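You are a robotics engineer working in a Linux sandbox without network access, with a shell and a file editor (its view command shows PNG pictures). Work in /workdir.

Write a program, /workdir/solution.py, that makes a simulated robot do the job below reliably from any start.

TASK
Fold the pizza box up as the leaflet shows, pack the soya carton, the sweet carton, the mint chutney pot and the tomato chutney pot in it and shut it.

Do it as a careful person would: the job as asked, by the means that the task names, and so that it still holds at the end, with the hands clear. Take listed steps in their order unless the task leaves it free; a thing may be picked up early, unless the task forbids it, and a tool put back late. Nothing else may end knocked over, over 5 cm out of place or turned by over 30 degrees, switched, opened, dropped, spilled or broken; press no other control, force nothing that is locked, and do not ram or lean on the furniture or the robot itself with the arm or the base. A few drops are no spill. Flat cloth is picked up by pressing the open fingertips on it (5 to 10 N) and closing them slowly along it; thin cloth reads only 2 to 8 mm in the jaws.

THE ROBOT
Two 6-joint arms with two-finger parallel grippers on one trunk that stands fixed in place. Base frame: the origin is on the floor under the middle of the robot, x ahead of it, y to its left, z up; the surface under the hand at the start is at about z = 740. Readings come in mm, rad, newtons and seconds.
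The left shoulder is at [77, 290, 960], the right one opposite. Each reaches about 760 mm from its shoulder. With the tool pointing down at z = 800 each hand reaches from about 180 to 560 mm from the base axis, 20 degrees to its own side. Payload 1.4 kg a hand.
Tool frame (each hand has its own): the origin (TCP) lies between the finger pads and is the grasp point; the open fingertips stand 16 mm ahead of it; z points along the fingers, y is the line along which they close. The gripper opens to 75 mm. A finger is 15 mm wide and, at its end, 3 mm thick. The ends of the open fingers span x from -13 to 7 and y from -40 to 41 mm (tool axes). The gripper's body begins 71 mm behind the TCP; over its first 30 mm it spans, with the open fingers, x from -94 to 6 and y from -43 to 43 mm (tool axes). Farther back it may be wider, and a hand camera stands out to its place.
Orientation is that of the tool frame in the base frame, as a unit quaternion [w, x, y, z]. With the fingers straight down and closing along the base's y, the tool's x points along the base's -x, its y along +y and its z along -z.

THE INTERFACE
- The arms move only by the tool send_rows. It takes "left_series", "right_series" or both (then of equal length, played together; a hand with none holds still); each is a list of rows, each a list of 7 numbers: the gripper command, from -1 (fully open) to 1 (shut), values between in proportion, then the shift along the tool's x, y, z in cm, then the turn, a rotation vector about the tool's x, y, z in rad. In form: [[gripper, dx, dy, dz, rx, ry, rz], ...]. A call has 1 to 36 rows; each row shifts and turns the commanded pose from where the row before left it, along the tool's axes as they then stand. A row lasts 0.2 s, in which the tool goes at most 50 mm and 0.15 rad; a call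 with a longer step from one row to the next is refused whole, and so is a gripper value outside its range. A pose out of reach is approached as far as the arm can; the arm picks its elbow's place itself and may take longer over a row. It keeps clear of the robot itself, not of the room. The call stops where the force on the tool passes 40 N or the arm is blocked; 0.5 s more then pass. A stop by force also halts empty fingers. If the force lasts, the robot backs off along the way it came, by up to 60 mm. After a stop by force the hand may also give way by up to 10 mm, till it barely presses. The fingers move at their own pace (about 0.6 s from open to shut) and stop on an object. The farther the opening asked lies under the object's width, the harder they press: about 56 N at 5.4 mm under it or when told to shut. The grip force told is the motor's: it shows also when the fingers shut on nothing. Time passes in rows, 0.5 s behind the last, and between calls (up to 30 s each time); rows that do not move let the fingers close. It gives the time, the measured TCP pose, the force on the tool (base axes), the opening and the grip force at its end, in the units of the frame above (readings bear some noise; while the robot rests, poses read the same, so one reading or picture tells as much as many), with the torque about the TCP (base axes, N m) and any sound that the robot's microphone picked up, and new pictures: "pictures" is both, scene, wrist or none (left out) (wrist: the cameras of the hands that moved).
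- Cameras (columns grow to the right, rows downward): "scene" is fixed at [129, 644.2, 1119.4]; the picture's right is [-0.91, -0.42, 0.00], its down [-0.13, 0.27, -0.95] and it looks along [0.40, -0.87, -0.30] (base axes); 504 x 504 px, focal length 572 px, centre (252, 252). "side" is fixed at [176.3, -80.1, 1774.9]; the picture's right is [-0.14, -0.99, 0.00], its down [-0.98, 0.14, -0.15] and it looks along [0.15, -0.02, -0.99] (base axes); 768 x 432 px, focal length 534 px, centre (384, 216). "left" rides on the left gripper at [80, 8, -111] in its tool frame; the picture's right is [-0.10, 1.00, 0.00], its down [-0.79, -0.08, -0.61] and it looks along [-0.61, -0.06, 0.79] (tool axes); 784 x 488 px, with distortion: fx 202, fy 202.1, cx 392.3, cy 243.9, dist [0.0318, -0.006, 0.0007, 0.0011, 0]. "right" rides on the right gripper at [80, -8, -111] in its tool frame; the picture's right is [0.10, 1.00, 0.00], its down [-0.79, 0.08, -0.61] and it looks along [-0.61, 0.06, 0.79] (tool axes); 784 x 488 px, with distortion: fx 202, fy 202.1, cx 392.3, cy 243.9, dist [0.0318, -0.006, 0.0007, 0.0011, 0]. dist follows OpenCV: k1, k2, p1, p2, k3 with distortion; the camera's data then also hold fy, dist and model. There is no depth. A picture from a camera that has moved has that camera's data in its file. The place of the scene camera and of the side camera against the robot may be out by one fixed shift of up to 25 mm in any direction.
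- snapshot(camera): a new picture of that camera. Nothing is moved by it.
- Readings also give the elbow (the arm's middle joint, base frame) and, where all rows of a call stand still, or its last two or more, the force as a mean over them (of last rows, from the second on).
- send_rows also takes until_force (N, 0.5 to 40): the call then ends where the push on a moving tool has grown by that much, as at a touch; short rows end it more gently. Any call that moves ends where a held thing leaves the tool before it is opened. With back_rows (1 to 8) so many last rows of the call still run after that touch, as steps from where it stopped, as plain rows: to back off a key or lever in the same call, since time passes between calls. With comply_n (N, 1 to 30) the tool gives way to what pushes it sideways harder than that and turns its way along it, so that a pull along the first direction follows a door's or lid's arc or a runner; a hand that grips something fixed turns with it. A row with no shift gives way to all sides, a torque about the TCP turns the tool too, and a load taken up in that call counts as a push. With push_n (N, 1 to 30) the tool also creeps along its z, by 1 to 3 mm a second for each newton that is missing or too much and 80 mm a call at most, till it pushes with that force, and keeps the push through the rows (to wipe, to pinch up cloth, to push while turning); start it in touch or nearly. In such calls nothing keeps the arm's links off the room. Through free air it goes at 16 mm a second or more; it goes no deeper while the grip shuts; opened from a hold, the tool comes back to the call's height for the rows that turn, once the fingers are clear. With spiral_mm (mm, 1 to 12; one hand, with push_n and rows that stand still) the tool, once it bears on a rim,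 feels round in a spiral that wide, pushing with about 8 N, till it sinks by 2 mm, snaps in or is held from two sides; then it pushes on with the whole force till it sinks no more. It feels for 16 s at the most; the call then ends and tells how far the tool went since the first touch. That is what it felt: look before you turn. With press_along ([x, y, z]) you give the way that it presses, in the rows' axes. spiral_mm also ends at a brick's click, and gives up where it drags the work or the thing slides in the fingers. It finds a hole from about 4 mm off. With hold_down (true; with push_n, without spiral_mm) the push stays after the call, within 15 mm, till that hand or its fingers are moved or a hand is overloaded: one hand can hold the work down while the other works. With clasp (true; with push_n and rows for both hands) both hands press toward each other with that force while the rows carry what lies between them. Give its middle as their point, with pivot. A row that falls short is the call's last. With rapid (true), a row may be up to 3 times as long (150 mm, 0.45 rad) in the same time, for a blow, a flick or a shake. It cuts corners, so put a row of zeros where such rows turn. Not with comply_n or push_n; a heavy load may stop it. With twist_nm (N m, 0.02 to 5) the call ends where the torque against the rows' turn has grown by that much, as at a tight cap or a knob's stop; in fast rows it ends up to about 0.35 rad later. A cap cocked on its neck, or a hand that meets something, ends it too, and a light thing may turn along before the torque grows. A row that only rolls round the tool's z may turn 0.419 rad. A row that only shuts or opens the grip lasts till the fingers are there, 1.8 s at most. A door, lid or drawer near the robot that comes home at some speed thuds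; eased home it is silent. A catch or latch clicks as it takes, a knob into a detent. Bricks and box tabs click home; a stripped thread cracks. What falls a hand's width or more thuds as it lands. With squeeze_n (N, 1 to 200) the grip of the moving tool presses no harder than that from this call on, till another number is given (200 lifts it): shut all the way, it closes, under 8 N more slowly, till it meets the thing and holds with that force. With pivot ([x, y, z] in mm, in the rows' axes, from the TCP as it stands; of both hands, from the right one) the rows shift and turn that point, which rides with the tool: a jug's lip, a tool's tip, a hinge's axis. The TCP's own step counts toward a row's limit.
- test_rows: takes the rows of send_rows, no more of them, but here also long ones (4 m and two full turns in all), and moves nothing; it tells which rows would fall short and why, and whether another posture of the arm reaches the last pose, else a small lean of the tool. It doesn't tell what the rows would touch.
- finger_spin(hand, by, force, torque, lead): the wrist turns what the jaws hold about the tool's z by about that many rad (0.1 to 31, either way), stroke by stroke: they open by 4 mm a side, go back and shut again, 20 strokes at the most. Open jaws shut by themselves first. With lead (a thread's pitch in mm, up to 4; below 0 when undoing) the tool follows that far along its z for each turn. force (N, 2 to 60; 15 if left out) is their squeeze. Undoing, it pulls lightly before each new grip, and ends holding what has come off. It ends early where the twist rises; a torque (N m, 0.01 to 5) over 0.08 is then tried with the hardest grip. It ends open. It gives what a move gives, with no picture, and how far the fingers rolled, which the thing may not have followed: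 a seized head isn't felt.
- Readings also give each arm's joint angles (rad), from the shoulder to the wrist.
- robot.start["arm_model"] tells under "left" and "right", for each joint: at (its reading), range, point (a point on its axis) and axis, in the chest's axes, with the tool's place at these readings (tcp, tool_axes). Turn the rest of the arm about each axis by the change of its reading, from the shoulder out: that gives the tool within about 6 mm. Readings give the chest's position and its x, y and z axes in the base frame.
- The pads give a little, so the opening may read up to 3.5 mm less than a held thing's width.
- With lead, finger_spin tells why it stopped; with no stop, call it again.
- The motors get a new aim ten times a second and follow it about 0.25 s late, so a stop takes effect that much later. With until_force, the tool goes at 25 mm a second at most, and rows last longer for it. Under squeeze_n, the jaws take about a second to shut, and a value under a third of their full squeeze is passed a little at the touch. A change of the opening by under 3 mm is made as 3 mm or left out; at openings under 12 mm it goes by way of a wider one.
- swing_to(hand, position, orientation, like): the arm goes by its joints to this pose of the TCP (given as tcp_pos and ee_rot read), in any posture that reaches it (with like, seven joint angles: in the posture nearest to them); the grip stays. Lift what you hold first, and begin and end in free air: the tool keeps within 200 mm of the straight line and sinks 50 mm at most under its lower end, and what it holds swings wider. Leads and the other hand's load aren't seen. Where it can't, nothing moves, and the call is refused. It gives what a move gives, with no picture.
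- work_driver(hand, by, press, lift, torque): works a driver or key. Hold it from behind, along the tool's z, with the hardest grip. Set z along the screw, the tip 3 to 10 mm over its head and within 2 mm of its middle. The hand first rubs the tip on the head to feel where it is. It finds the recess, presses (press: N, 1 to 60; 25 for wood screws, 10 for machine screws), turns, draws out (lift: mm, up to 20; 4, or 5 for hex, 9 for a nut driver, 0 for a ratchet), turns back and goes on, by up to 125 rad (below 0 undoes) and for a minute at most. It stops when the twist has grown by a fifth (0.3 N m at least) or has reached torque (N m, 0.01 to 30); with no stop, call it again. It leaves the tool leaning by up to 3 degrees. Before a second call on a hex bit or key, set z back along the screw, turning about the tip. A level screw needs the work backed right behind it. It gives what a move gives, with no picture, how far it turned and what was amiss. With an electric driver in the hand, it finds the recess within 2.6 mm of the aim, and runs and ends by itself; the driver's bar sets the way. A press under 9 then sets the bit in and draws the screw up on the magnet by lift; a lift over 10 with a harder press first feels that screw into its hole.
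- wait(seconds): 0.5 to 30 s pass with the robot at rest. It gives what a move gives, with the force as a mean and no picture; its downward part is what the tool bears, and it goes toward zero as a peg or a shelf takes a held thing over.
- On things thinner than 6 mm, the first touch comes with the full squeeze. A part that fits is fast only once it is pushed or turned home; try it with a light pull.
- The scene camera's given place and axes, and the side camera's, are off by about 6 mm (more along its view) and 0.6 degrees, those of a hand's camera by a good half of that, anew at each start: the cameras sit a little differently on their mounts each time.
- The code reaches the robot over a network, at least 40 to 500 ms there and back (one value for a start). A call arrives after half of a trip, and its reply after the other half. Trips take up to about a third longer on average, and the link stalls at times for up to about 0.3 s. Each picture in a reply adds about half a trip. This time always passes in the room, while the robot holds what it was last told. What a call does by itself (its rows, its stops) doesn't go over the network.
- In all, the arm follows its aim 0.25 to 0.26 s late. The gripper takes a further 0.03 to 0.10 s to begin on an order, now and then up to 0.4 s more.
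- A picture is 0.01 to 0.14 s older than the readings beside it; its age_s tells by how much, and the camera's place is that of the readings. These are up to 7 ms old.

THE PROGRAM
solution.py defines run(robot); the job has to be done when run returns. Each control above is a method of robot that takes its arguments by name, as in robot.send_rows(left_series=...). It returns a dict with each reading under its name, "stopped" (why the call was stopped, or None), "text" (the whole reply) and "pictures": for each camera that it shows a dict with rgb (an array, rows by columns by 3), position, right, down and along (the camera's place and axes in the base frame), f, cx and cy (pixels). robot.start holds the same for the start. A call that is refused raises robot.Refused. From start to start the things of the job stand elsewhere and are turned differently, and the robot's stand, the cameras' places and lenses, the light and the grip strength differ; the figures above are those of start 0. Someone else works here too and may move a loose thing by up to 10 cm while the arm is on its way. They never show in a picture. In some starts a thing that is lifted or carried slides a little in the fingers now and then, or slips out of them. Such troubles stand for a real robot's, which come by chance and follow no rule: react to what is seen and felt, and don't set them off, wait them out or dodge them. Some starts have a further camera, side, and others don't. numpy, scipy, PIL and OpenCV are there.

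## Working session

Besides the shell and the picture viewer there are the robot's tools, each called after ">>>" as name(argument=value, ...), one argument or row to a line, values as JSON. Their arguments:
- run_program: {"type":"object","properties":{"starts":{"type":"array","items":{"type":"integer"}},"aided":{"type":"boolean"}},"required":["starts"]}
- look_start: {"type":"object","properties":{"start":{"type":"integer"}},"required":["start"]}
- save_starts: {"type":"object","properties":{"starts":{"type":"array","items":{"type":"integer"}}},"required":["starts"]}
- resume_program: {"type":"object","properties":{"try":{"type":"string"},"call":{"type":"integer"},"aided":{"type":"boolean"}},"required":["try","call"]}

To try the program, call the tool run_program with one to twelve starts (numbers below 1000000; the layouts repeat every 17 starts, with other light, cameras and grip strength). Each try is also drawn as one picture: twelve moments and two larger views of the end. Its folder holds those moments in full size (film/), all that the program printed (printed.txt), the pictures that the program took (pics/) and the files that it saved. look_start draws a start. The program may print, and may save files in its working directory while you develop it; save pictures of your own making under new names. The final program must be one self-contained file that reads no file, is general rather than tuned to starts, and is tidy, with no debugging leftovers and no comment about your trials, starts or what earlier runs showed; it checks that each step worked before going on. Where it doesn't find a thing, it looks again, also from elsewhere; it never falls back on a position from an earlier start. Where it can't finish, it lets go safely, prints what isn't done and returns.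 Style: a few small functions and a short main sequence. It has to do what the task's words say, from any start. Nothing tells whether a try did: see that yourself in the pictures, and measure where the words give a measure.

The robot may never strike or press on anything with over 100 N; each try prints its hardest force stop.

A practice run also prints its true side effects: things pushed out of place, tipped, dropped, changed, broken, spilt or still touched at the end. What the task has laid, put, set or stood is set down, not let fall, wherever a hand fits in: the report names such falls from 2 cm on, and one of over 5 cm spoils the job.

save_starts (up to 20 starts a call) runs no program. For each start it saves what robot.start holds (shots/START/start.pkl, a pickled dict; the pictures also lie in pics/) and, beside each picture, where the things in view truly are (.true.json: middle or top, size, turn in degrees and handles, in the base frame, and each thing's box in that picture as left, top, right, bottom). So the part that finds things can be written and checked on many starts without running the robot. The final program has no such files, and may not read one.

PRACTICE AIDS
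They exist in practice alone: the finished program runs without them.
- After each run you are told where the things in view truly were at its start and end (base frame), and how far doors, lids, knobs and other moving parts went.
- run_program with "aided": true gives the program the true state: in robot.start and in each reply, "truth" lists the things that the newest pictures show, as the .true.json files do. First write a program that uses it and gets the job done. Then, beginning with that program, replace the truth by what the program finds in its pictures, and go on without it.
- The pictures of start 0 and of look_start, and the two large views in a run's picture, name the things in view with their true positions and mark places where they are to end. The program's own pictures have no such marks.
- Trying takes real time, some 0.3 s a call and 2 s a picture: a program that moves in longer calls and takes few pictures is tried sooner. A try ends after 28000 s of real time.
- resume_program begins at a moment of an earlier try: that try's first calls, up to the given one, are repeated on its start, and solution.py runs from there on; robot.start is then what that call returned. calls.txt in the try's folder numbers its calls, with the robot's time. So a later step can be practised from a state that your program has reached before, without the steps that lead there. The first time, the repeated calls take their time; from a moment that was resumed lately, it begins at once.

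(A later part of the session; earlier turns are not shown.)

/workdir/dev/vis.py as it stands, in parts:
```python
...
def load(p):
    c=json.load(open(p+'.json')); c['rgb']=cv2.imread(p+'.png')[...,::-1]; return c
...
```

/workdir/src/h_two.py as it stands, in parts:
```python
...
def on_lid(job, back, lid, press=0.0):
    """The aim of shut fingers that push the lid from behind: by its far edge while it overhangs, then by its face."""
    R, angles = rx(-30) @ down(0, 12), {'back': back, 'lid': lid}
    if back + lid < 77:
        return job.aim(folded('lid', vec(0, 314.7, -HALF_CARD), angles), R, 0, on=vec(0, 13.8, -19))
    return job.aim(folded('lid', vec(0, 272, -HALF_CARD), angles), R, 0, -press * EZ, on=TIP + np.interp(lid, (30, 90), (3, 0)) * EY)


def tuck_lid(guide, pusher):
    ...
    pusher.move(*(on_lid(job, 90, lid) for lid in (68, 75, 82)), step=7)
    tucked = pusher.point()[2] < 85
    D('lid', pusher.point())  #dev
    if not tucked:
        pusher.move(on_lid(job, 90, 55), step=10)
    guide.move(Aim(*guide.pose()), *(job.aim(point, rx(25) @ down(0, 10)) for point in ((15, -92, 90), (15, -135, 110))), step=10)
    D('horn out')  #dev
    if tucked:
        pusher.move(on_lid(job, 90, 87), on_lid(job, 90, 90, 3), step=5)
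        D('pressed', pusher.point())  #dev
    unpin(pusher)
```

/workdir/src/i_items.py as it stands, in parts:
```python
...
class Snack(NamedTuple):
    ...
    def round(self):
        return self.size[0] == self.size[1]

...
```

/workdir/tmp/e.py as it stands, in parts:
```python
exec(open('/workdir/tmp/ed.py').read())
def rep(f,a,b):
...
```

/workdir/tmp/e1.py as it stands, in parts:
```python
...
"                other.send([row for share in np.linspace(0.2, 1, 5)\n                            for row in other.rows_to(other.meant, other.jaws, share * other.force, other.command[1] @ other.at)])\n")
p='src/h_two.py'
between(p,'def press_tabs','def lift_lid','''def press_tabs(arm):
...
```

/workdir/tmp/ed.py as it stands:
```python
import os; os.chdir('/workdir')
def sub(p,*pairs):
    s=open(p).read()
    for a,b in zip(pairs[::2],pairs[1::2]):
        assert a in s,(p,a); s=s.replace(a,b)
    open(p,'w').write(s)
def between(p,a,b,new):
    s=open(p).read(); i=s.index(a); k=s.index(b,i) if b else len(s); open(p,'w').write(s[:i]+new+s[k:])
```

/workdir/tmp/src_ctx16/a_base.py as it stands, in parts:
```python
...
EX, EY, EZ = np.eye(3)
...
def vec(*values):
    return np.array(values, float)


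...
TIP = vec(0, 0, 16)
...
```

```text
truly, at the start (base frame, mm): pizza box middle [366.0, 5.0, 741.0], turned 162.0 degrees; soya carton middle [419.0, 304.0, 764.0], turned -80.0 degrees; pizza box inside top [366.0, 3.0, 743.0], turned 162.0 degrees; sweet carton middle [497.0, 318.0, 760.0], turned -80.0 degrees; mint chutney pot middle [268.0, 277.0, 763.0], turned -80.0 degrees; tomato chutney pot middle [342.0, 290.0, 763.0], turned -80.0 degrees; pizza box right side middle [260.0, 39.0, 741.0], turned to 0.0 degrees (shut 90.0, open 0.0); pizza box right back ear middle [224.0, -71.0, 741.0], turned to 0.0 degrees (shut 90.0, open 0.0); pizza box back wall middle [330.0, -106.0, 741.0], turned to -0.0 degrees (shut 90.0, open 0.0); pizza box right front ear middle [296.0, 151.0, 741.0], turned to -0.0 degrees (shut 90.0, open 0.0); snack board middle [382.0, 297.0, 744.0], turned -80.0 degrees; pizza box front wall middle [402.0, 116.0, 741.0], turned to -0.0 degrees (shut 90.0, open 0.0); pizza box wall top middle [411.0, 143.0, 741.0], turned to -0.0 degrees (shut 90.0, open 0.0); pizza box left side middle [472.0, -30.0, 741.0], turned to 0.0 degrees (shut 90.0, open 0.0); pizza box inner wall middle [420.0, 170.0, 741.0], turned to 0.0 degrees (shut 90.0, open 0.0); pizza box right lid wing middle [198.0, -184.0, 741.0], turned to 0.0 degrees (shut 90.0, open 0.0)
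truly, at the end (base frame, mm): pizza box middle [360.0, -87.0, 741.0], turned -174.0 degrees; soya carton middle [393.0, -74.0, 759.0], turned -84.0 degrees; pizza box inside top [360.0, -89.0, 743.0], turned -174.0 degrees; sweet carton middle [325.0, -94.0, 755.0], turned 6.0 degrees; mint chutney pot middle [318.0, -44.0, 758.0], turned -78.0 degrees; tomato chutney pot middle [348.0, -148.0, 758.0], turned 121.0 degrees; snack board middle [382.0, 297.0, 744.0], turned -80.0 degrees; pizza box right back ear middle [310.0, -181.0, 767.0], turned to 89.9 degrees (shut 90.0, open 0.0); pizza box back wall middle [369.0, -178.0, 767.0], turned to 90.4 degrees (shut 90.0, open 0.0); pizza box left back ear middle [427.0, -169.0, 767.0], turned to 89.9 degrees (shut 90.0, open 0.0); pizza box right lid wing middle [278.0, -98.0, 769.0], turned to 87.9 degrees (shut 90.0, open 0.0); pizza box right side middle [273.0, -96.0, 767.0], turned to 89.4 degrees (shut 90.0, open 0.0); pizza box lid middle [360.0, -92.0, 788.0], turned to 91.6 degrees (shut 90.0, open 0.0); pizza box left lid wing middle [442.0, -81.0, 769.0], turned to 87.9 degrees (shut 90.0, open 0.0)
truly, parts that move: pizza box right side turns from 90 (shut) to 0 (open) degrees: 0 at the start, 0 to 143.6 on the way, 89.4 at the end; pizza box right back ear turns from 90 (shut) to 0 (open) degrees: 0 at the start, -19.6 to 165.2 on the way, 89.9 at the end; pizza box back wall turns from 90 (shut) to 0 (open) degrees: -0 at the start, -1.2 to 90.4 on the way, 90.4 at the end; pizza box right front ear turns from 90 (shut) to 0 (open) degrees: -0 at the start, -19.6 to 163.3 on the way, 89.6 at the end; pizza box front wall turns from 90 (shut) to 0 (open) degrees: -0 at the start, -0 to 90.8 on the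 way, 89.4 at the end; pizza box wall top turns from 90 (shut) to 0 (open) degrees: -0 at the start, -0 to 97.6 on the way, 89.1 at the end; pizza box left side turns from 90 (shut) to 0 (open) degrees: 0 at the start, 0 to 142.3 on the way, 89.4 at the end; pizza box inner wall turns from 90 (shut) to 0 (open) degrees: 0 at the start, 0 to 108.7 on the way, 90.1 at the end

start 71: the program ran to its end; ended at 1146 s after 629 calls; force stops 0; side effects: none; picture: runs/119_start71/film.png
truly, at the start (base frame, mm): pizza box middle [412.0, -172.0, 741.0], turned -166.0 degrees; soya carton middle [458.0, 156.0, 764.0], turned -88.0 degrees; pizza box inside top [413.0, -173.0, 743.0], turned -166.0 degrees; sweet carton middle [537.0, 159.0, 760.0], turned -88.0 degrees; mint chutney pot middle [305.0, 152.0, 763.0], turned -88.0 degrees; tomato chutney pot middle [380.0, 154.0, 763.0], turned -88.0 degrees; pizza box right front ear middle [276.0, -84.0, 741.0], turned to -0.0 degrees (shut 90.0, open 0.0); pizza box front wall middle [385.0, -58.0, 741.0], turned to -0.0 degrees (shut 90.0, open 0.0); pizza box right side middle [304.0, -198.0, 741.0], turned to 0.0 degrees (shut 90.0, open 0.0); pizza box wall top middle [378.0, -30.0, 741.0], turned to -0.0 degrees (shut 90.0, open 0.0); pizza box inner wall middle [372.0, -3.0, 741.0], turned to 0.0 degrees (shut 90.0, open 0.0); snack board middle [420.0, 155.0, 744.0], turned -88.0 degrees; pizza box left front ear middle [493.0, -31.0, 741.0], turned to -0.0 degrees (shut 90.0, open 0.0); pizza box right back ear middle [331.0, -311.0, 741.0], turned to 0.0 degrees (shut 90.0, open 0.0); pizza box left side middle [521.0, -145.0, 741.0], turned to 0.0 degrees (shut 90.0, open 0.0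); pizza box back wall middle [440.0, -285.0, 741.0], turned to -0.0 degrees (shut 90.0, open 0.0)
truly, at the end (base frame, mm): pizza box middle [359.0, -101.0, 741.0], turned -174.0 degrees; soya carton middle [392.0, -87.0, 759.0], turned -84.0 degrees; pizza box inside top [359.0, -103.0, 743.0], turned -174.0 degrees; sweet carton middle [325.0, -113.0, 755.0], turned 6.0 degrees; mint chutney pot middle [317.0, -63.0, 758.0], turned -84.0 degrees; tomato chutney pot middle [346.0, -160.0, 758.0], turned 147.0 degrees; pizza box right back ear middle [309.0, -194.0, 767.0], turned to 91.9 degrees (shut 90.0, open 0.0); pizza box back wall middle [368.0, -192.0, 767.0], turned to 90.4 degrees (shut 90.0, open 0.0); pizza box left back ear middle [426.0, -182.0, 767.0], turned to 92.0 degrees (shut 90.0, open 0.0); pizza box right lid wing middle [277.0, -112.0, 769.0], turned to 87.9 degrees (shut 90.0, open 0.0); pizza box right side middle [272.0, -110.0, 767.0], turned to 89.5 degrees (shut 90.0, open 0.0); pizza box lid middle [359.0, -106.0, 788.0], turned to 91.8 degrees (shut 90.0, open 0.0); snack board middle [420.0, 155.0, 744.0], turned -88.0 degrees; pizza box left lid wing middle [441.0, -95.0, 769.0], turned to 87.9 degrees (shut 90.0, open 0.0); pizza box left side middle [445.0, -92.0, 767.0], turned to 89.5 degrees (shut 90.0, open 0.0)
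truly, parts that move: pizza box right front ear turns from 90 (shut) to 0 (open) degrees: -0 at the start, -11.6 to 158.6 on the way, 89.6 at the end; pizza box front wall turns from 90 (shut) to 0 (open) degrees: -0 at the start, -0.1 to 91 on the way, 89.4 at the end; pizza box right side turns from 90 (shut) to 0 (open) degrees: 0 at the start, 0 to 140.4 on the way, 89.5 at the end; pizza box wall top turns from 90 (shut) to 0 (open) degrees: -0 at the start, -0 to 98.4 on the way, 90 at the end; pizza box inner wall turns from 90 (shut) to 0 (open) degrees: 0 at the start, 0 to 109.7 on the way, 89.1 at the end; pizza box left front ear turns from 90 (shut) to 0 (open) degrees: -0 at the start, -15.4 to 170.9 on the way, 89.6 at the end; pizza box right back ear turns from 90 (shut) to 0 (open) degrees: 0 at the start, -11.6 to 172 on the way, 91.9 at the end; pizza box left side turns from 90 (shut) to 0 (open) degrees: 0 at the start, -0.1 to 142.3 on the way, 89.5 at the end

start 72: the program ran to its end; ended at 1362 s after 695 calls; force stops 0; side effects: none; picture: runs/119_start72/film.png
truly, at the start (base frame, mm): pizza box middle [415.0, -174.0, 741.0], turned -176.0 degrees; soya carton middle [332.0, 220.0, 764.0], turned 2.0 degrees; pizza box inside top [415.0, -176.0, 743.0], turned -176.0 degrees; sweet carton middle [329.0, 299.0, 760.0], turned 2.0 degrees; mint chutney pot middle [339.0, 67.0, 763.0], turned 2.0 degrees; tomato chutney pot middle [336.0, 142.0, 763.0], turned 2.0 degrees; pizza box right front ear middle [296.0, -64.0, 741.0], turned to -0.0 degrees (shut 90.0, open 0.0); snack board middle [334.0, 182.0, 744.0], turned 2.0 degrees; pizza box right side middle [304.0, -181.0, 741.0], turned to 0.0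 degrees (shut 90.0, open 0.0); pizza box front wall middle [407.0, -57.0, 741.0], turned to -0.0 degrees (shut 90.0, open 0.0); pizza box wall top middle [405.0, -29.0, 741.0], turned to -0.0 degrees (shut 90.0, open 0.0); pizza box inner wall middle [404.0, -1.0, 741.0], turned to 0.0 degrees (shut 90.0, open 0.0); pizza box right back ear middle [312.0, -297.0, 741.0], turned to 0.0 degrees (shut 90.0, open 0.0); pizza box left front ear middle [519.0, -49.0, 741.0], turned to -0.0 degrees (shut 90.0, open 0.0); pizza box back wall middle [423.0, -290.0, 741.0], turned to -0.0 degrees (shut 90.0, open 0.0); pizza box left side middle [527.0, -166.0, 741.0], turned to 0.0 degrees (shut 90.0, open 0.0)
truly, at the end (base frame, mm): pizza box middle [380.0, -111.0, 741.0], turned -178.0 degrees; soya carton middle [415.0, -101.0, 759.0], turned -88.0 degrees; pizza box inside top [380.0, -112.0, 743.0], turned -178.0 degrees; sweet carton middle [350.0, -119.0, 755.0], turned 2.0 degrees; mint chutney pot middle [343.0, -65.0, 758.0], turned 1.0 degrees; tomato chutney pot middle [367.0, -165.0, 758.0], turned -8.0 degrees; pizza box right back ear middle [325.0, -201.0, 767.0], turned to 89.4 degrees (shut 90.0, open 0.0); pizza box back wall middle [384.0, -204.0, 767.0], turned to 87.2 degrees (shut 90.0, open 0.0); snack board middle [334.0, 182.0, 744.0], turned 2.0 degrees; pizza box left back ear middle [442.0, -197.0, 767.0], turned to 89.4 degrees (shut 90.0, open 0.0); pizza box right lid wing middle [298.0, -117.0, 778.0], turned to 87.8 degrees (shut 90.0, open 0.0); pizza box lid middle [381.0, -118.0, 797.0], turned to 88.9 degrees (shut 90.0, open 0.0); pizza box right side middle [294.0, -114.0, 767.0], turned to 89.4 degrees (shut 90.0, open 0.0);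 pizza box left lid wing middle [463.0, -111.0, 778.0], turned to 87.9 degrees (shut 90.0, open 0.0); pizza box left side middle [467.0, -108.0, 767.0], turned to 89.8 degrees (shut 90.0, open 0.0)
truly, parts that move: pizza box right front ear turns from 90 (shut) to 0 (open) degrees: -0 at the start, -12.2 to 154.3 on the way, 89.6 at the end; pizza box right side turns from 90 (shut) to 0 (open) degrees: 0 at the start, 0 to 140.6 on the way, 89.4 at the end; pizza box front wall turns from 90 (shut) to 0 (open) degrees: -0 at the start, -0 to 90.9 on the way, 89.4 at the end; pizza box wall top turns from 90 (shut) to 0 (open) degrees: -0 at the start, -0 to 98.1 on the way, 89 at the end; pizza box inner wall turns from 90 (shut) to 0 (open) degrees: 0 at the start, 0 to 108.6 on the way, 90.2 at the end; pizza box right back ear turns from 90 (shut) to 0 (open) degrees: 0 at the start, -12.2 to 160.7 on the way, 89.4 at the end; pizza box left front ear turns from 90 (shut) to 0 (open) degrees: -0 at the start, -12.5 to 169 on the way, 89.6 at the end; pizza box back wall turns from 90 (shut) to 0 (open) degrees: -0 at the start, -0.5 to 87.2 on the way, 87.2 at the end

start 73: the program ran to its end; ended at 1167 s after 627 calls; force stops 0; side effects: none; picture: runs/119_start73/film.png
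truly, at the start (base frame, mm): pizza box middle [357.0, -130.0, 741.0], turned 171.0 degrees; soya carton middle [405.0, 201.0, 764.0], turned -118.0 degrees; pizza box inside top [357.0, -131.0, 743.0], turned 171.0 degrees; sweet carton middle [475.0, 165.0, 760.0], turned -118.0 degrees; mint chutney pot middle [269.0, 272.0, 763.0], turned -118.0 degrees; tomato chutney pot middle [335.0, 237.0, 763.0], turned -118.0 degrees; pizza box right front ear middle [265.0, 4.0, 741.0], turned to -0.0 degrees (shut 90.0, open 0.0); pizza box right side middle [247.0, -112.0, 741.0], turned to 0.0 degrees (shut 90.0, open 0.0); pizza box front wall middle [375.0, -14.0, 741.0], turned to -0.0 degrees (shut 90.0, open 0.0); pizza box wall top middle [379.0, 14.0, 741.0], turned to -0.0 degrees (shut 90.0, open 0.0); pizza box inner wall middle [384.0, 42.0, 741.0], turned to 0.0 degrees (shut 90.0, open 0.0); snack board middle [371.0, 219.0, 744.0], turned -118.0 degrees; pizza box left front ear middle [485.0, -31.0, 741.0], turned to -0.0 degrees (shut 90.0, open 0.0); pizza box right back ear middle [229.0, -227.0, 741.0], turned to 0.0 degrees (shut 90.0, open 0.0); pizza box left side middle [467.0, -147.0, 741.0], turned to 0.0 degrees (shut 90.0, open 0.0); pizza box back wall middle [339.0, -245.0, 741.0], turned to -0.0 degrees (shut 90.0, open 0.0)
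truly, at the end (base frame, mm): pizza box middle [377.0, -92.0, 741.0], turned -178.0 degrees; soya carton middle [412.0, -83.0, 759.0], turned 93.0 degrees; pizza box inside top [377.0, -94.0, 743.0], turned -178.0 degrees; sweet carton middle [343.0, -101.0, 755.0], turned -178.0 degrees; mint chutney pot middle [339.0, -50.0, 758.0], turned 150.0 degrees; tomato chutney pot middle [360.0, -153.0, 758.0], turned 87.0 degrees; pizza box right back ear middle [322.0, -183.0, 767.0], turned to 90.0 degrees (shut 90.0, open 0.0); snack board middle [371.0, 219.0, 744.0], turned -118.0 degrees; pizza box back wall middle [381.0, -184.0, 767.0], turned to 90.5 degrees (shut 90.0, open 0.0); pizza box left back ear middle [439.0, -178.0, 767.0], turned to 90.5 degrees (shut 90.0, open 0.0); pizza box right lid wing middle [295.0, -97.0, 769.0], turned to 87.9 degrees (shut 90.0, open 0.0); pizza box right side middle [291.0, -96.0, 767.0], turned to 89.4 degrees (shut 90.0, open 0.0); pizza box lid middle [378.0, -97.0, 788.0], turned to 91.7 degrees (shut 90.0, open 0.0); pizza box left lid wing middle [460.0, -91.0, 769.0], turned to 87.9 degrees (shut 90.0, open 0.0); pizza box left side middle [464.0, -89.0, 767.0], turned to 89.4 degrees (shut 90.0, open 0.0)
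truly, parts that move: pizza box right front ear turns from 90 (shut) to 0 (open) degrees: -0 at the start, -7.3 to 158.5 on the way, 89.6 at the end; pizza box right side turns from 90 (shut) to 0 (open) degrees: 0 at the start, 0 to 139.1 on the way, 89.4 at the end; pizza box front wall turns from 90 (shut) to 0 (open) degrees: -0 at the start, -0 to 90.9 on the way, 89.4 at the end; pizza box wall top turns from 90 (shut) to 0 (open) degrees: -0 at the start, -0 to 98.3 on the way, 89.3 at the end; pizza box inner wall turns from 90 (shut) to 0 (open) degrees: 0 at the start, 0 to 109.3 on the way, 89.9 at the end; pizza box left front ear turns from 90 (shut) to 0 (open) degrees: -0 at the start, -15.8 to 172 on the way, 89.6 at the end; pizza box right back ear turns from 90 (shut) to 0 (open) degrees: 0 at the start, -7.3 to 170.5 on the way, 90 at the end; pizza box left side turns from 90 (shut) to 0 (open) degrees: 0 at the start, -0.1 to 142.3 on the way, 89.4 at the end

start 75: the program ran to its end; ended at 1198 s after 689 calls; force stops 0; side effects: none; picture: runs/119_start75/film.png
truly, at the start (base frame, mm): pizza box middle [480.0, -217.0, 741.0], turned 163.0 degrees; soya carton middle [484.0, 93.0, 764.0], turned -85.0 degrees; pizza box inside top [479.0, -219.0, 743.0], turned 163.0 degrees; sweet carton middle [563.0, 100.0, 760.0], turned -85.0 degrees; mint chutney pot middle [332.0, 79.0, 763.0], turned -85.0 degrees; tomato chutney pot middle [406.0, 85.0, 763.0], turned -85.0 degrees; pizza box right side middle [373.0, -185.0, 741.0], turned to 0.0 degrees (shut 90.0, open 0.0); pizza box right back ear middle [339.0, -296.0, 741.0], turned to 0.0 degrees (shut 90.0, open 0.0); pizza box right front ear middle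 [407.0, -72.0, 741.0], turned to -0.0 degrees (shut 90.0, open 0.0); pizza box back wall middle [446.0, -329.0, 741.0], turned to -0.0 degrees (shut 90.0, open 0.0); pizza box right lid wing middle [315.0, -409.0, 741.0], turned to 0.0 degrees (shut 90.0, open 0.0); pizza box front wall middle [513.0, -105.0, 741.0], turned to -0.0 degrees (shut 90.0, open 0.0); pizza box wall top middle [522.0, -78.0, 741.0], turned to -0.0 degrees (shut 90.0, open 0.0); pizza box inner wall middle [530.0, -51.0, 741.0], turned to 0.0 degrees (shut 90.0, open 0.0); pizza box lid middle [414.0, -436.0, 741.0], turned to 0.0 degrees (shut 90.0, open 0.0); snack board middle [446.0, 89.0, 744.0], turned -85.0 degrees
truly, at the end (base frame, mm): pizza box middle [362.0, -95.0, 741.0], turned -174.0 degrees; soya carton middle [400.0, -80.0, 759.0], turned -83.0 degrees; pizza box inside top [363.0, -97.0, 743.0], turned -174.0 degrees; sweet carton middle [337.0, -96.0, 755.0], turned 5.0 degrees; mint chutney pot middle [321.0, -54.0, 758.0], turned -115.0 degrees; tomato chutney pot middle [347.0, -157.0, 758.0], turned -123.0 degrees; pizza box right back ear middle [313.0, -188.0, 767.0], turned to 90.8 degrees (shut 90.0, open 0.0); pizza box back wall middle [372.0, -186.0, 767.0], turned to 90.5 degrees (shut 90.0, open 0.0); pizza box left back ear middle [430.0, -173.0, 767.0], turned to 96.5 degrees (shut 90.0, open 0.0); pizza box right lid wing middle [280.0, -106.0, 769.0], turned to 87.9 degrees (shut 90.0, open 0.0); pizza box right side middle [276.0, -104.0, 767.0], turned to 89.5 degrees (shut 90.0, open 0.0); pizza box lid middle [363.0, -99.0, 788.0], turned to 91.7 degrees (shut 90.0, open 0.0); pizza box left lid wing middle [445.0, -88.0, 769.0], turned to 87.9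 degrees (shut 90.0, open 0.0); pizza box left side middle [449.0, -86.0, 767.0], turned to 89.7 degrees (shut 90.0, open 0.0)
truly, parts that move: pizza box right side turns from 90 (shut) to 0 (open) degrees: 0 at the start, 0 to 140.8 on the way, 89.5 at the end; pizza box right back ear turns from 90 (shut) to 0 (open) degrees: 0 at the start, -12.2 to 167.5 on the way, 90.8 at the end; pizza box right front ear turns from 90 (shut) to 0 (open) degrees: -0 at the start, -12.2 to 155.4 on the way, 89.6 at the end; pizza box back wall turns from 90 (shut) to 0 (open) degrees: -0 at the start, -0.3 to 90.5 on the way, 90.5 at the end; pizza box right lid wing turns from 90 (shut) to 0 (open) degrees: 0 at the start, 0 to 166.1 on the way, 87.9 at the end; pizza box front wall turns from 90 (shut) to 0 (open) degrees: -0 at the start, -0 to 90.6 on the way, 89.4 at the end; pizza box wall top turns from 90 (shut) to 0 (open) degrees: -0 at the start, -0 to 98.2 on the way, 88.7 at the end; pizza box inner wall turns from 90 (shut) to 0 (open) degrees: 0 at the start, 0 to 108.7 on the way, 90.5 at the end

start 78: the program ran to its end; ended at 1285 s after 653 calls; force stops 0; side effects: none; picture: runs/119_start78/film.png
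truly, at the start (base frame, mm): pizza box middle [432.0, -262.0, 741.0], turned 174.0 degrees; soya carton middle [418.0, 85.0, 764.0], turned -94.0 degrees; pizza box inside top [432.0, -264.0, 743.0], turned 174.0 degrees; sweet carton middle [497.0, 80.0, 760.0], turned -94.0 degrees; mint chutney pot middle [266.0, 95.0, 763.0], turned -94.0 degrees; tomato chutney pot middle [341.0, 90.0, 763.0], turned -94.0 degrees; snack board middle [380.0, 88.0, 744.0], turned -94.0 degrees; pizza box right front ear middle [334.0, -134.0, 741.0], turned to -0.0 degrees (shut 90.0, open 0.0); pizza box right side middle [321.0, -251.0, 741.0], turned to 0.0 degrees (shut 90.0, open 0.0); pizza box front wall middle [445.0, -146.0, 741.0], turned to -0.0 degrees (shut 90.0, open 0.0); pizza box wall top middle [448.0, -118.0, 741.0], turned to -0.0 degrees (shut 90.0, open 0.0); pizza box inner wall middle [451.0, -90.0, 741.0], turned to 0.0 degrees (shut 90.0, open 0.0); pizza box right back ear middle [309.0, -366.0, 741.0], turned to 0.0 degrees (shut 90.0, open 0.0); pizza box left front ear middle [556.0, -157.0, 741.0], turned to -0.0 degrees (shut 90.0, open 0.0); pizza box back wall middle [420.0, -379.0, 741.0], turned to -0.0 degrees (shut 90.0, open 0.0); pizza box left side middle [543.0, -274.0, 741.0], turned to 0.0 degrees (shut 90.0, open 0.0)
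truly, at the end (base frame, mm): pizza box middle [367.0, -85.0, 741.0], turned -172.0 degrees; soya carton middle [400.0, -72.0, 759.0], turned -82.0 degrees; pizza box inside top [367.0, -87.0, 743.0], turned -172.0 degrees; sweet carton middle [332.0, -97.0, 755.0], turned 8.0 degrees; mint chutney pot middle [323.0, -44.0, 758.0], turned -94.0 degrees; tomato chutney pot middle [358.0, -142.0, 758.0], turned -102.0 degrees; pizza box right back ear middle [321.0, -180.0, 767.0], turned to 89.8 degrees (shut 90.0, open 0.0); pizza box back wall middle [379.0, -175.0, 767.0], turned to 90.3 degrees (shut 90.0, open 0.0); pizza box left back ear middle [437.0, -163.0, 767.0], turned to 91.3 degrees (shut 90.0, open 0.0); pizza box right lid wing middle [285.0, -99.0, 769.0], turned to 87.9 degrees (shut 90.0, open 0.0); pizza box right side middle [281.0, -97.0, 767.0], turned to 89.7 degrees (shut 90.0, open 0.0); pizza box lid middle [367.0, -90.0, 788.0], turned to 91.9 degrees (shut 90.0, open 0.0); snack board middle [378.0, 92.0, 744.0], turned -94.0 degrees; pizza box left lid wing middle [449.0, -75.0, 769.0], turned to 87.9 degrees (shut 90.0, open 0.0); towel middle [648.0, -414.0, 763.0], its own corners [[707.0, -432.0, 741.0], [678.0, -509.0, 741.0], [678.0, -498.0, 750.0], [682.0, -298.0, 741.0]], 23% lying open; pizza box left side middle [452.0, -73.0, 767.0], turned to 89.5 degrees (shut 90.0, open 0.0)
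truly, parts that move: pizza box right front ear turns from 90 (shut) to 0 (open) degrees: -0 at the start, -10.8 to 159 on the way, 89.6 at the end; pizza box right side turns from 90 (shut) to 0 (open) degrees: 0 at the start, 0 to 139.9 on the way, 89.7 at the end; pizza box front wall turns from 90 (shut) to 0 (open) degrees: -0 at the start, -0.1 to 90.8 on the way, 89.4 at the end; pizza box wall top turns from 90 (shut) to 0 (open) degrees: -0 at the start, -0 to 98.1 on the way, 89.4 at the end; pizza box inner wall turns from 90 (shut) to 0 (open) degrees: 0 at the start, 0 to 108.6 on the way, 89.8 at the end; pizza box right back ear turns from 90 (shut) to 0 (open) degrees: 0 at the start, -10.7 to 166.1 on the way, 89.8 at the end; pizza box left front ear turns from 90 (shut) to 0 (open) degrees: -0 at the start, -10.8 to 172 on the way, 89.6 at the end; pizza box back wall turns from 90 (shut) to 0 (open) degrees: -0 at the start, -0.7 to 90.3 on the way, 90.3 at the end

start 79: the program ran to its end; ended at 1311 s after 706 calls; force stops 0; side effects: none; picture: runs/119_start79/film.png
truly, at the start (base frame, mm): pizza box middle [470.0, -152.0, 741.0], turned 162.0 degrees; soya carton middle [472.0, 148.0, 764.0], turned -75.0 degrees; pizza box inside top [469.0, -153.0, 743.0], turned 162.0 degrees; sweet carton middle [548.0, 168.0, 760.0], turned -75.0 degrees; mint chutney pot middle [324.0, 108.0, 763.0], turned -75.0 degrees; tomato chutney pot middle [397.0, 128.0, 763.0], turned -75.0 degrees; pizza box right side middle [364.0, -117.0, 741.0], turned to 0.0 degrees (shut 90.0, open 0.0); pizza box right back ear middle [328.0, -227.0, 741.0], turned to 0.0 degrees (shut 90.0, open 0.0); pizza box right front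 ear middle [400.0, -5.0, 741.0], turned to -0.0 degrees (shut 90.0, open 0.0); pizza box back wall middle [433.0, -263.0, 741.0], turned to -0.0 degrees (shut 90.0, open 0.0); pizza box front wall middle [506.0, -41.0, 741.0], turned to -0.0 degrees (shut 90.0, open 0.0); pizza box right lid wing middle [301.0, -340.0, 741.0], turned to 0.0 degrees (shut 90.0, open 0.0); pizza box wall top middle [515.0, -14.0, 741.0], turned to -0.0 degrees (shut 90.0, open 0.0); pizza box inner wall middle [524.0, 13.0, 741.0], turned to 0.0 degrees (shut 90.0, open 0.0); pizza box lid middle [398.0, -368.0, 741.0], turned to 0.0 degrees (shut 90.0, open 0.0); pizza box left side middle [576.0, -186.0, 741.0], turned to 0.0 degrees (shut 90.0, open 0.0)
truly, at the end (base frame, mm): pizza box middle [379.0, -88.0, 741.0], turned -177.0 degrees; soya carton middle [411.0, -78.0, 759.0], turned -87.0 degrees; pizza box inside top [379.0, -89.0, 743.0], turned -177.0 degrees; sweet carton middle [343.0, -102.0, 755.0], turned 3.0 degrees; mint chutney pot middle [339.0, -46.0, 758.0], turned -78.0 degrees; tomato chutney pot middle [366.0, -147.0, 758.0], turned 153.0 degrees; pizza box right back ear middle [324.0, -179.0, 767.0], turned to 89.5 degrees (shut 90.0, open 0.0); pizza box back wall middle [383.0, -180.0, 767.0], turned to 87.4 degrees (shut 90.0, open 0.0); pizza box left back ear middle [442.0, -173.0, 767.0], turned to 89.5 degrees (shut 90.0, open 0.0); pizza box right lid wing middle [297.0, -95.0, 774.0], turned to 87.8 degrees (shut 90.0, open 0.0); pizza box lid middle [379.0, -95.0, 793.0], turned to 91.3 degrees (shut 90.0, open 0.0); pizza box right side middle [292.0, -92.0, 767.0], turned to 89.5 degrees (shut 90.0, open 0.0); snack board middle [435.0, 138.0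, 744.0], turned -75.0 degrees; pizza box left lid wing middle [461.0, -88.0, 774.0], turned to 90.4 degrees (shut 90.0, open 0.0)
truly, parts that move: pizza box right side turns from 90 (shut) to 0 (open) degrees: 0 at the start, 0 to 142.4 on the way, 89.5 at the end; pizza box right back ear turns from 90 (shut) to 0 (open) degrees: 0 at the start, -16.3 to 163.7 on the way, 89.5 at the end; pizza box right front ear turns from 90 (shut) to 0 (open) degrees: -0 at the start, -16.3 to 155.4 on the way, 89.6 at the end; pizza box back wall turns from 90 (shut) to 0 (open) degrees: -0 at the start, -1.3 to 87.4 on the way, 87.4 at the end; pizza box front wall turns from 90 (shut) to 0 (open) degrees: -0 at the start, -0 to 90.9 on the way, 89.4 at the end; pizza box right lid wing turns from 90 (shut) to 0 (open) degrees: 0 at the start, 0 to 166.8 on the way, 87.8 at the end; pizza box wall top turns from 90 (shut) to 0 (open) degrees: -0 at the start, -0.1 to 98.5 on the way, 90.9 at the end; pizza box inner wall turns from 90 (shut) to 0 (open) degrees: 0 at the start, 0 to 109.4 on the way, 88.3 at the end

start 80: the program ran to its end; ended at 1458 s after 728 calls; force stops 0; side effects: none; picture: runs/119_start80/film.png
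truly, at the start (base frame, mm): pizza box middle [515.0, -134.0, 741.0], turned 162.0 degrees; soya carton middle [425.0, 301.0, 764.0], turned 63.0 degrees; pizza box inside top [515.0, -136.0, 743.0], turned 162.0 degrees; sweet carton middle [355.0, 336.0, 760.0], turned 63.0 degrees; mint chutney pot middle [561.0, 231.0, 763.0], turned 63.0 degrees; tomato chutney pot middle [495.0, 265.0, 763.0], turned 63.0 degrees; pizza box right side middle [409.0, -100.0, 741.0], turned to 0.0 degrees (shut 90.0, open 0.0); pizza box right front ear middle [444.0, 11.0, 741.0], turned to -0.0 degrees (shut 90.0, open 0.0); pizza box right back ear middle [374.0, -211.0, 741.0], turned to 0.0 degrees (shut 90.0, open 0.0); pizza box front wall middle [550.0, -23.0, 741.0], turned to -0.0 degrees (shut 90.0, open 0.0); pizza box right lid wing middle [349.0, -324.0, 741.0], turned to 0.0 degrees (shut 90.0, open 0.0); pizza box back wall middle [480.0, -245.0, 741.0], turned to -0.0 degrees (shut 90.0, open 0.0); pizza box wall top middle [559.0, 4.0, 741.0], turned to -0.0 degrees (shut 90.0, open 0.0); pizza box inner wall middle [567.0, 31.0, 741.0], turned to 0.0 degrees (shut 90.0, open 0.0); pizza box lid middle [446.0, -352.0, 741.0], turned to 0.0 degrees (shut 90.0, open 0.0); snack board middle [459.0, 283.0, 744.0], turned 63.0 degrees
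truly, at the end (base frame, mm): pizza box middle [366.0, -102.0, 741.0], turned -175.0 degrees; soya carton middle [400.0, -92.0, 759.0], turned -85.0 degrees; pizza box inside top [366.0, -104.0, 743.0], turned -175.0 degrees; sweet carton middle [331.0, -113.0, 755.0], turned 5.0 degrees; mint chutney pot middle [326.0, -60.0, 758.0], turned -27.0 degrees; tomato chutney pot middle [355.0, -163.0, 758.0], turned -5.0 degrees; pizza box right back ear middle [315.0, -195.0, 767.0], turned to 90.0 degrees (shut 90.0, open 0.0); pizza box back wall middle [374.0, -193.0, 767.0], turned to 90.5 degrees (shut 90.0, open 0.0); snack board middle [459.0, 283.0, 744.0], turned 63.0 degrees; pizza box left back ear middle [432.0, -182.0, 767.0], turned to 94.3 degrees (shut 90.0, open 0.0); pizza box right lid wing middle [283.0, -111.0, 769.0], turned to 87.9 degrees (shut 90.0, open 0.0); pizza box right side middle [279.0, -110.0, 767.0], turned to 89.4 degrees (shut 90.0, open 0.0); pizza box lid middle [366.0, -106.0, 788.0], turned to 91.5 degrees (shut 90.0, open 0.0); pizza box left lid wing middle [448.0, -97.0, 769.0], turned to 87.9 degrees (shut 90.0, open 0.0); pizza box left side middle [452.0, -94.0, 767.0], turned to 89.6 degrees (shut 90.0, open 0.0)
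truly, parts that move: pizza box right side turns from 90 (shut) to 0 (open) degrees: 0 at the start, 0 to 141.1 on the way, 89.4 at the end; pizza box right front ear turns from 90 (shut) to 0 (open) degrees: -0 at the start, -13.4 to 154.1 on the way, 89.6 at the end; pizza box right back ear turns from 90 (shut) to 0 (open) degrees: 0 at the start, -13.4 to 163 on the way, 90 at the end; pizza box front wall turns from 90 (shut) to 0 (open) degrees: -0 at the start, -0 to 90.7 on the way, 89.4 at the end; pizza box right lid wing turns from 90 (shut) to 0 (open) degrees: 0 at the start, 0 to 170.6 on the way, 87.9 at the end; pizza box back wall turns from 90 (shut) to 0 (open) degrees: -0 at the start, -0.7 to 90.5 on the way, 90.5 at the end; pizza box wall top turns from 90 (shut) to 0 (open) degrees: -0 at the start, -0.1 to 98.1 on the way, 89.8 at the end; pizza box inner wall turns from 90 (shut) to 0 (open) degrees: 0 at the start, 0 to 109.6 on the way, 89.4 at the end

start 81: the program ran to its end; ended at 1072 s after 566 calls; force stops 1, the hardest at 40 N; side effects: none; picture: runs/119_start81/film.png
truly, at the start (base frame, mm): pizza box middle [392.0, -180.0, 741.0], turned -172.0 degrees; soya carton middle [381.0, 186.0, 764.0], turned -101.0 degrees; pizza box inside top [393.0, -182.0, 743.0], turned -172.0 degrees; sweet carton middle [459.0, 171.0, 760.0], turned -101.0 degrees; mint chutney pot middle [231.0, 216.0, 763.0], turned -101.0 degrees; tomato chutney pot middle [305.0, 201.0, 763.0], turned -101.0 degrees; pizza box right side middle [282.0, -195.0, 741.0], turned to 0.0 degrees (shut 90.0, open 0.0); pizza box right front ear middle [266.0, -79.0, 741.0], turned to -0.0 degrees (shut 90.0, open 0.0);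 pizza box front wall middle [376.0, -64.0, 741.0], turned to -0.0 degrees (shut 90.0, open 0.0); pizza box wall top middle [373.0, -36.0, 741.0], turned to -0.0 degrees (shut 90.0, open 0.0); pizza box inner wall middle [369.0, -9.0, 741.0], turned to 0.0 degrees (shut 90.0, open 0.0); snack board middle [344.0, 194.0, 744.0], turned -101.0 degrees; pizza box right back ear middle [298.0, -310.0, 741.0], turned to 0.0 degrees (shut 90.0, open 0.0); pizza box back wall middle [408.0, -296.0, 741.0], turned to -0.0 degrees (shut 90.0, open 0.0); pizza box left side middle [503.0, -165.0, 741.0], turned to 0.0 degrees (shut 90.0, open 0.0); pizza box left front ear middle [487.0, -48.0, 741.0], turned to -0.0 degrees (shut 90.0, open 0.0)
truly, at the end (base frame, mm): pizza box middle [371.0, -96.0, 741.0], turned -174.0 degrees; soya carton middle [405.0, -83.0, 759.0], turned -85.0 degrees; pizza box inside top [372.0, -98.0, 743.0], turned -174.0 degrees; sweet carton middle [335.0, -107.0, 755.0], turned 5.0 degrees; mint chutney pot middle [329.0, -56.0, 758.0], turned 169.0 degrees; tomato chutney pot middle [361.0, -151.0, 758.0], turned -111.0 degrees; pizza box right back ear middle [321.0, -190.0, 767.0], turned to 90.0 degrees (shut 90.0, open 0.0); pizza box back wall middle [380.0, -187.0, 767.0], turned to 90.5 degrees (shut 90.0, open 0.0); snack board middle [344.0, 194.0, 744.0], turned -101.0 degrees; pizza box left back ear middle [438.0, -177.0, 767.0], turned to 93.3 degrees (shut 90.0, open 0.0); pizza box right lid wing middle [289.0, -106.0, 769.0], turned to 87.9 degrees (shut 90.0, open 0.0); pizza box right side middle [285.0, -105.0, 767.0], turned to 89.4 degrees (shut 90.0, open 0.0); pizza box lid middle [372.0, -101.0, 788.0], turned to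 91.7 degrees (shut 90.0, open 0.0); pizza box left lid wing middle [454.0, -90.0, 769.0], turned to 87.9 degrees (shut 90.0, open 0.0); pizza box left side middle [458.0, -88.0, 767.0], turned to 89.6 degrees (shut 90.0, open 0.0)
truly, parts that move: pizza box right side turns from 90 (shut) to 0 (open) degrees: 0 at the start, 0 to 138.8 on the way, 89.4 at the end; pizza box right front ear turns from 90 (shut) to 0 (open) degrees: -0 at the start, -7.4 to 158.3 on the way, 89.6 at the end; pizza box front wall turns from 90 (shut) to 0 (open) degrees: -0 at the start, -0 to 91 on the way, 89.4 at the end; pizza box wall top turns from 90 (shut) to 0 (open) degrees: -0 at the start, -0 to 98.3 on the way, 89.5 at the end; pizza box inner wall turns from 90 (shut) to 0 (open) degrees: 0 at the start, 0 to 108.7 on the way, 89.7 at the end; pizza box right back ear turns from 90 (shut) to 0 (open) degrees: 0 at the start, -7.4 to 165.8 on the way, 90 at the end; pizza box back wall turns from 90 (shut) to 0 (open) degrees: -0 at the start, -0.1 to 90.5 on the way, 90.5 at the end; pizza box left side turns from 90 (shut) to 0 (open) degrees: 0 at the start, 0 to 142.3 on the way, 89.6 at the end
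```

```bash
cd /workdir; cp solution.py tmp/solution_119.py; cat runs/119_*/printed.txt | head; for s in 72 79 71; do tail -n 24 runs/119_start$s/calls.txt | cut -c1-120 | head -0; ls runs/119_start$s/film | tail -3; ls runs/119_start$s/pics | sort -n | tail -2; done; tail -n 5 runs/119_start72/calls.txt | cut -c1-200; python3 - <<'E'
import cv2,glob,numpy as np,os
R=[]
for s in (72,79,71):
    f=sorted(glob.glob(f'/workdir/runs/119_start{s}/film/*.png'))[-1]; a=cv2.imread(f); print(a.shape)
    f=sorted(glob.glob(f'/workdir/runs/119_start{s}/pics/*_right.png'),key=lambda f:int(os.path.basename(f).split('_')[0]))[-1]; b=cv2.imread(f)
    R.append(np.vstack([cv2.resize(a,(420,420)),cv2.resize(b[60:340,250:530],(420,420),interpolation=cv2.INTER_CUBIC)]))
cv2.imwrite('/workdir/tmp/a.png',np.hstack(R))
E
```

```text
09_955s.png
10_1121s.png
11_1362s.png
753_right.json
753_right.png
09_932s.png
10_1092s.png
11_1311s.png
764_right.json
764_right.png
09_832s.png
10_1025s.png
11_1146s.png
684_right.json
684_right.png
691 1354.6 s send_rows
692 1356.9 s send_rows
693 1357.9 s send_rows
694 1360.9 s send_rows
695 1361.9 s swing_to
(400, 640, 3)
(400, 640, 3)
(400, 640, 3)
```

View /workdir/tmp/a.png

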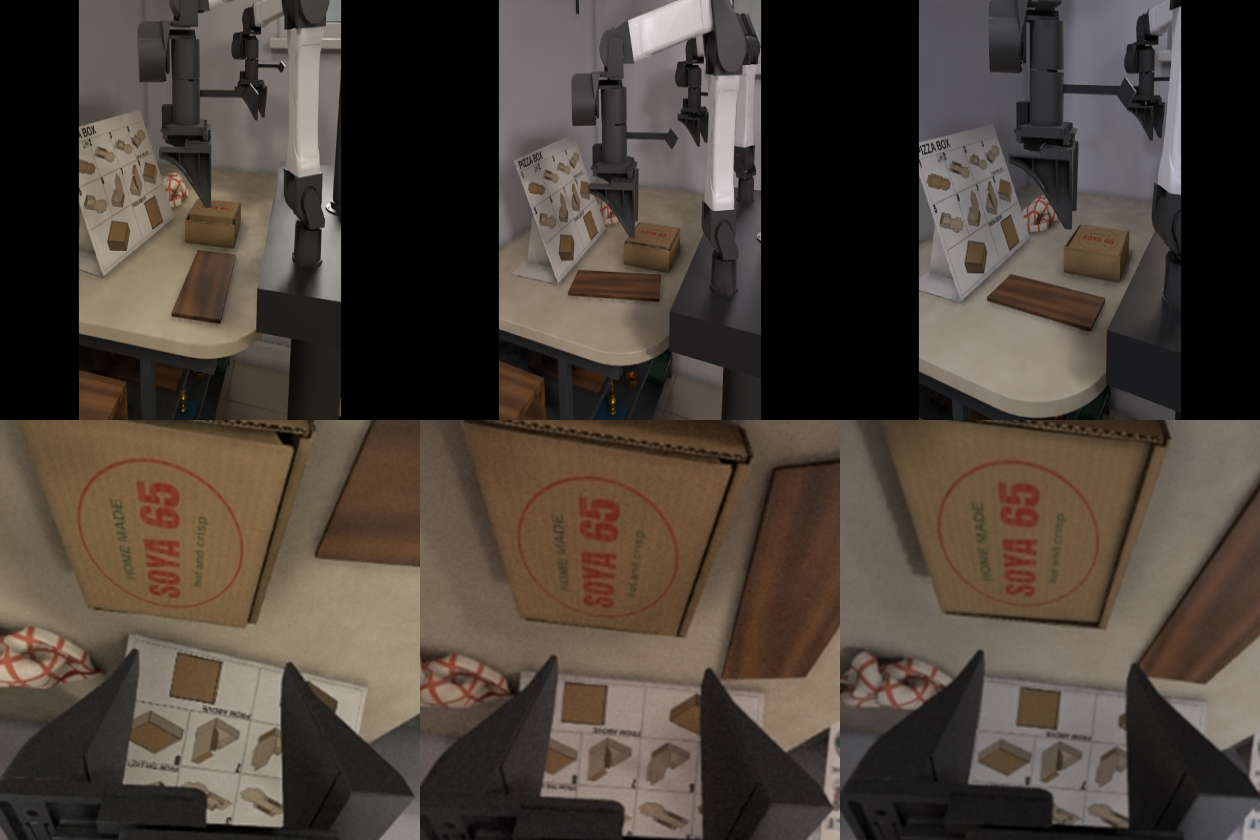

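```bash
cd /workdir && grep -hE '^[0-9]+ (pressed|shut\?)' runs/11[16]_*/printed.txt | sed -E 's/box\([^)]*\)//; s/ +/ /g' | paste - - | cut -c1-170
```

```text
599 shut? [258, 0] 0.033 93.4 86.8 	614 pressed [ 0.2 -34.8 49.1] lid=92 flap=89 w-=88
619 shut? [377, 376] 0.017 91.1 88.3 back=90 be+=90 be-=90	591 shut? [233, 0] 0.068 91.1 89.7 
610 pressed [ -0.9 -33.4 50. ] lid=92 flap=88 w-=88	615 shut? [378, 378] 0.061 90.9 88.2 be+=90 back=90 be-=90
547 shut? [249, 0] 0.047 95.2 85.6 	562 pressed [ -5.5 -37.5 51.1] lid=92 flap=89 w-=88
567 shut? [371, 371] 0.055 90.8 88.4 be+=90 back=90	615 shut? [320, 113] 0.024 94.3 84.9 
630 pressed [ 0.2 -39. 49.9] flap=89 lid=92	635 shut? [382, 364] 0.014 91.0 88.4 be+=90 back=90 be-=90
531 shut? [320, 0] 0.027 94.8 84.4 	548 pressed [ -6.8 -42. 52. ] w+=88 flap=90 lid=91
553 shut? [364, 363] 0.004 89.9 89.4 be+=90 back=90 be-=90	615 shut? [180, 0] 0.033 95.1 86.5 
632 pressed [ -5.4 -42.5 52.3] lid=91 flap=89 w-=88	637 shut? [309, 297] 0.065 91.1 87.9 be+=90 back=90 side-=89
527 shut? [195, 0] 0.010 94.9 85.5 	542 pressed [ 2.9 -36.7 48.2] lid=92 flap=89 w-=88
547 shut? [338, 338] 0.039 92.1 87.6 be+=90 back=90	631 shut? [272, 103] 0.029 94.9 84.8 
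646 pressed [ -0.8 -37.8 50.5] flap=89 lid=92	651 shut? [377, 377] 0.020 90.7 88.8 be+=90 back=90
709 shut? [255, 0] 0.035 93.6 92.1 	594 shut? [252, 0] 0.045 94.0 88.5 
610 pressed [ -4.2 -40.7 50.5] lid=92 flap=88	615 shut? [363, 361] 0.102 89.0 89.4 be+=89 back=87
640 pressed [ 0.9 -36.5 50.4] lid=94	645 shut? [365, 366] 0.072 89.3 90.0 flap=85
544 pressed [ -0.5 -38.2 49. ] flap=89 lid=92	549 shut? [346, 346] 0.021 90.9 88.4 back=90 be+=90 be-=90
577 pressed [ -4.6 -37.4 53. ] lid=90 flap=90	582 shut? [344, 343] 0.043 90.6 88.4 back=90 be+=90 be-=90
554 pressed [ -0.1 -35.4 49.3] lid=92 flap=88	559 shut? [380, 379] 0.018 91.0 88.4 back=90 be+=90 be-=90
659 pressed [ 2.7 -36. 50.9] lid=92 flap=88 w-=88	664 shut? [295, 299] 0.013 90.7 88.7 be+=90 back=90 be-=90
661 pressed [ 2.6 -35.3 48.2] lid=92 flap=89	666 shut? [299, 0] 0.037 89.9 88.9 be+=90 back=90
650 pressed [ -3.4 -37.7 53.5] lid=90 flap=90	655 shut? [383, 382] 0.024 91.1 87.7 be+=90 back=90
```

```bash
cd /workdir && python3 - <<'E'
exec(open('tmp/ed.py').read())
sub('src/h_two.py',"R, 0, -press * EZ, on=TIP + np.interp(lid, (30, 90), (3, 0)) * EY)","R, 0, -press * vec(0, 0.2, 1),\n                   on=TIP + np.interp(lid, (30, 90), (3, 0)) * EY)",
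"on_lid(job, 90, 90, 3), step=5)","on_lid(job, 90, 90, 3), on_lid(job, 90, 91, 9), step=5)")
E
ls shots/9 shots/9/pics; python3 - <<'E'
import json,glob,cv2,numpy as np
for f in glob.glob('/workdir/shots/9/pics/*.true.json'):
    t=json.load(open(f)); t=t if isinstance(t,list) else t.get('things',t)
    print(f[-22:],[(x['name'],[round(v) for v in x['centre'][:2]],x.get('yaw'),x.get('size')) for x in t if not x['name'].startswith('pizza box ')])
I=[cv2.imread(f) for f in sorted(glob.glob('/workdir/shots/9/pics/*.png'))]
I=[cv2.resize(i,(int(i.shape[1]*400/i.shape[0]),400)) for i in I]
W=max(I[0].shape[1]+I[1].shape[1],sum(i.shape[1] for i in I[2:]))
pad=lambda r:np.pad(np.hstack(r),((0,0),(0,W-sum(i.shape[1] for i in r)),(0,0)))
cv2.imwrite('/workdir/tmp/a.png',np.vstack([pad(I[:2]),pad(I[2:])]))
E
```

```text
shots/9:
pics
start.pkl

shots/9/pics:
000_left.json
000_left.png
000_left.true.json
000_right.json
000_right.png
000_right.true.json
000_scene.json
000_scene.png
000_scene.true.json
000_side.json
000_side.png
000_side.true.json
ics/000_side.true.json [('pizza box', [274, -312], 139.0, [173.0, 183.0, 3.0]), ('soya carton', [467, -66], -143.0, [100.0, 52.0, 32.0]), ('sweet carton', [515, -129], -143.0, [72.0, 42.0, 24.0]), ('mint chutney pot', [374, 56], -143.0, [46.0, 46.0, 30.0]), ('tomato chutney pot', [420, -4], -143.0, [46.0, 46.0, 30.0]), ('towel', [306, -610], None, None)]
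cs/000_scene.true.json [('pizza box', [274, -312], 139.0, [173.0, 183.0, 3.0]), ('soya carton', [467, -66], -143.0, [100.0, 52.0, 32.0]), ('sweet carton', [515, -129], -143.0, [72.0, 42.0, 24.0]), ('mint chutney pot', [374, 56], -143.0, [46.0, 46.0, 30.0]), ('tomato chutney pot', [420, -4], -143.0, [46.0, 46.0, 30.0]), ('towel', [306, -610], None, None)]
cs/000_right.true.json [('pizza box', [274, -312], 139.0, [173.0, 183.0, 3.0]), ('soya carton', [467, -66], -143.0, [100.0, 52.0, 32.0]), ('sweet carton', [515, -129], -143.0, [72.0, 42.0, 24.0]), ('mint chutney pot', [374, 56], -143.0, [46.0, 46.0, 30.0]), ('tomato chutney pot', [420, -4], -143.0, [46.0, 46.0, 30.0]), ('towel', [306, -610], None, None)]
ics/000_left.true.json [('pizza box', [274, -312], 139.0, [173.0, 183.0, 3.0]), ('soya carton', [467, -66], -143.0, [100.0, 52.0, 32.0]), ('sweet carton', [515, -129], -143.0, [72.0, 42.0, 24.0]), ('mint chutney pot', [374, 56], -143.0, [46.0, 46.0, 30.0]), ('tomato chutney pot', [420, -4], -143.0, [46.0, 46.0, 30.0]), ('towel', [306, -610], None, None)]
```

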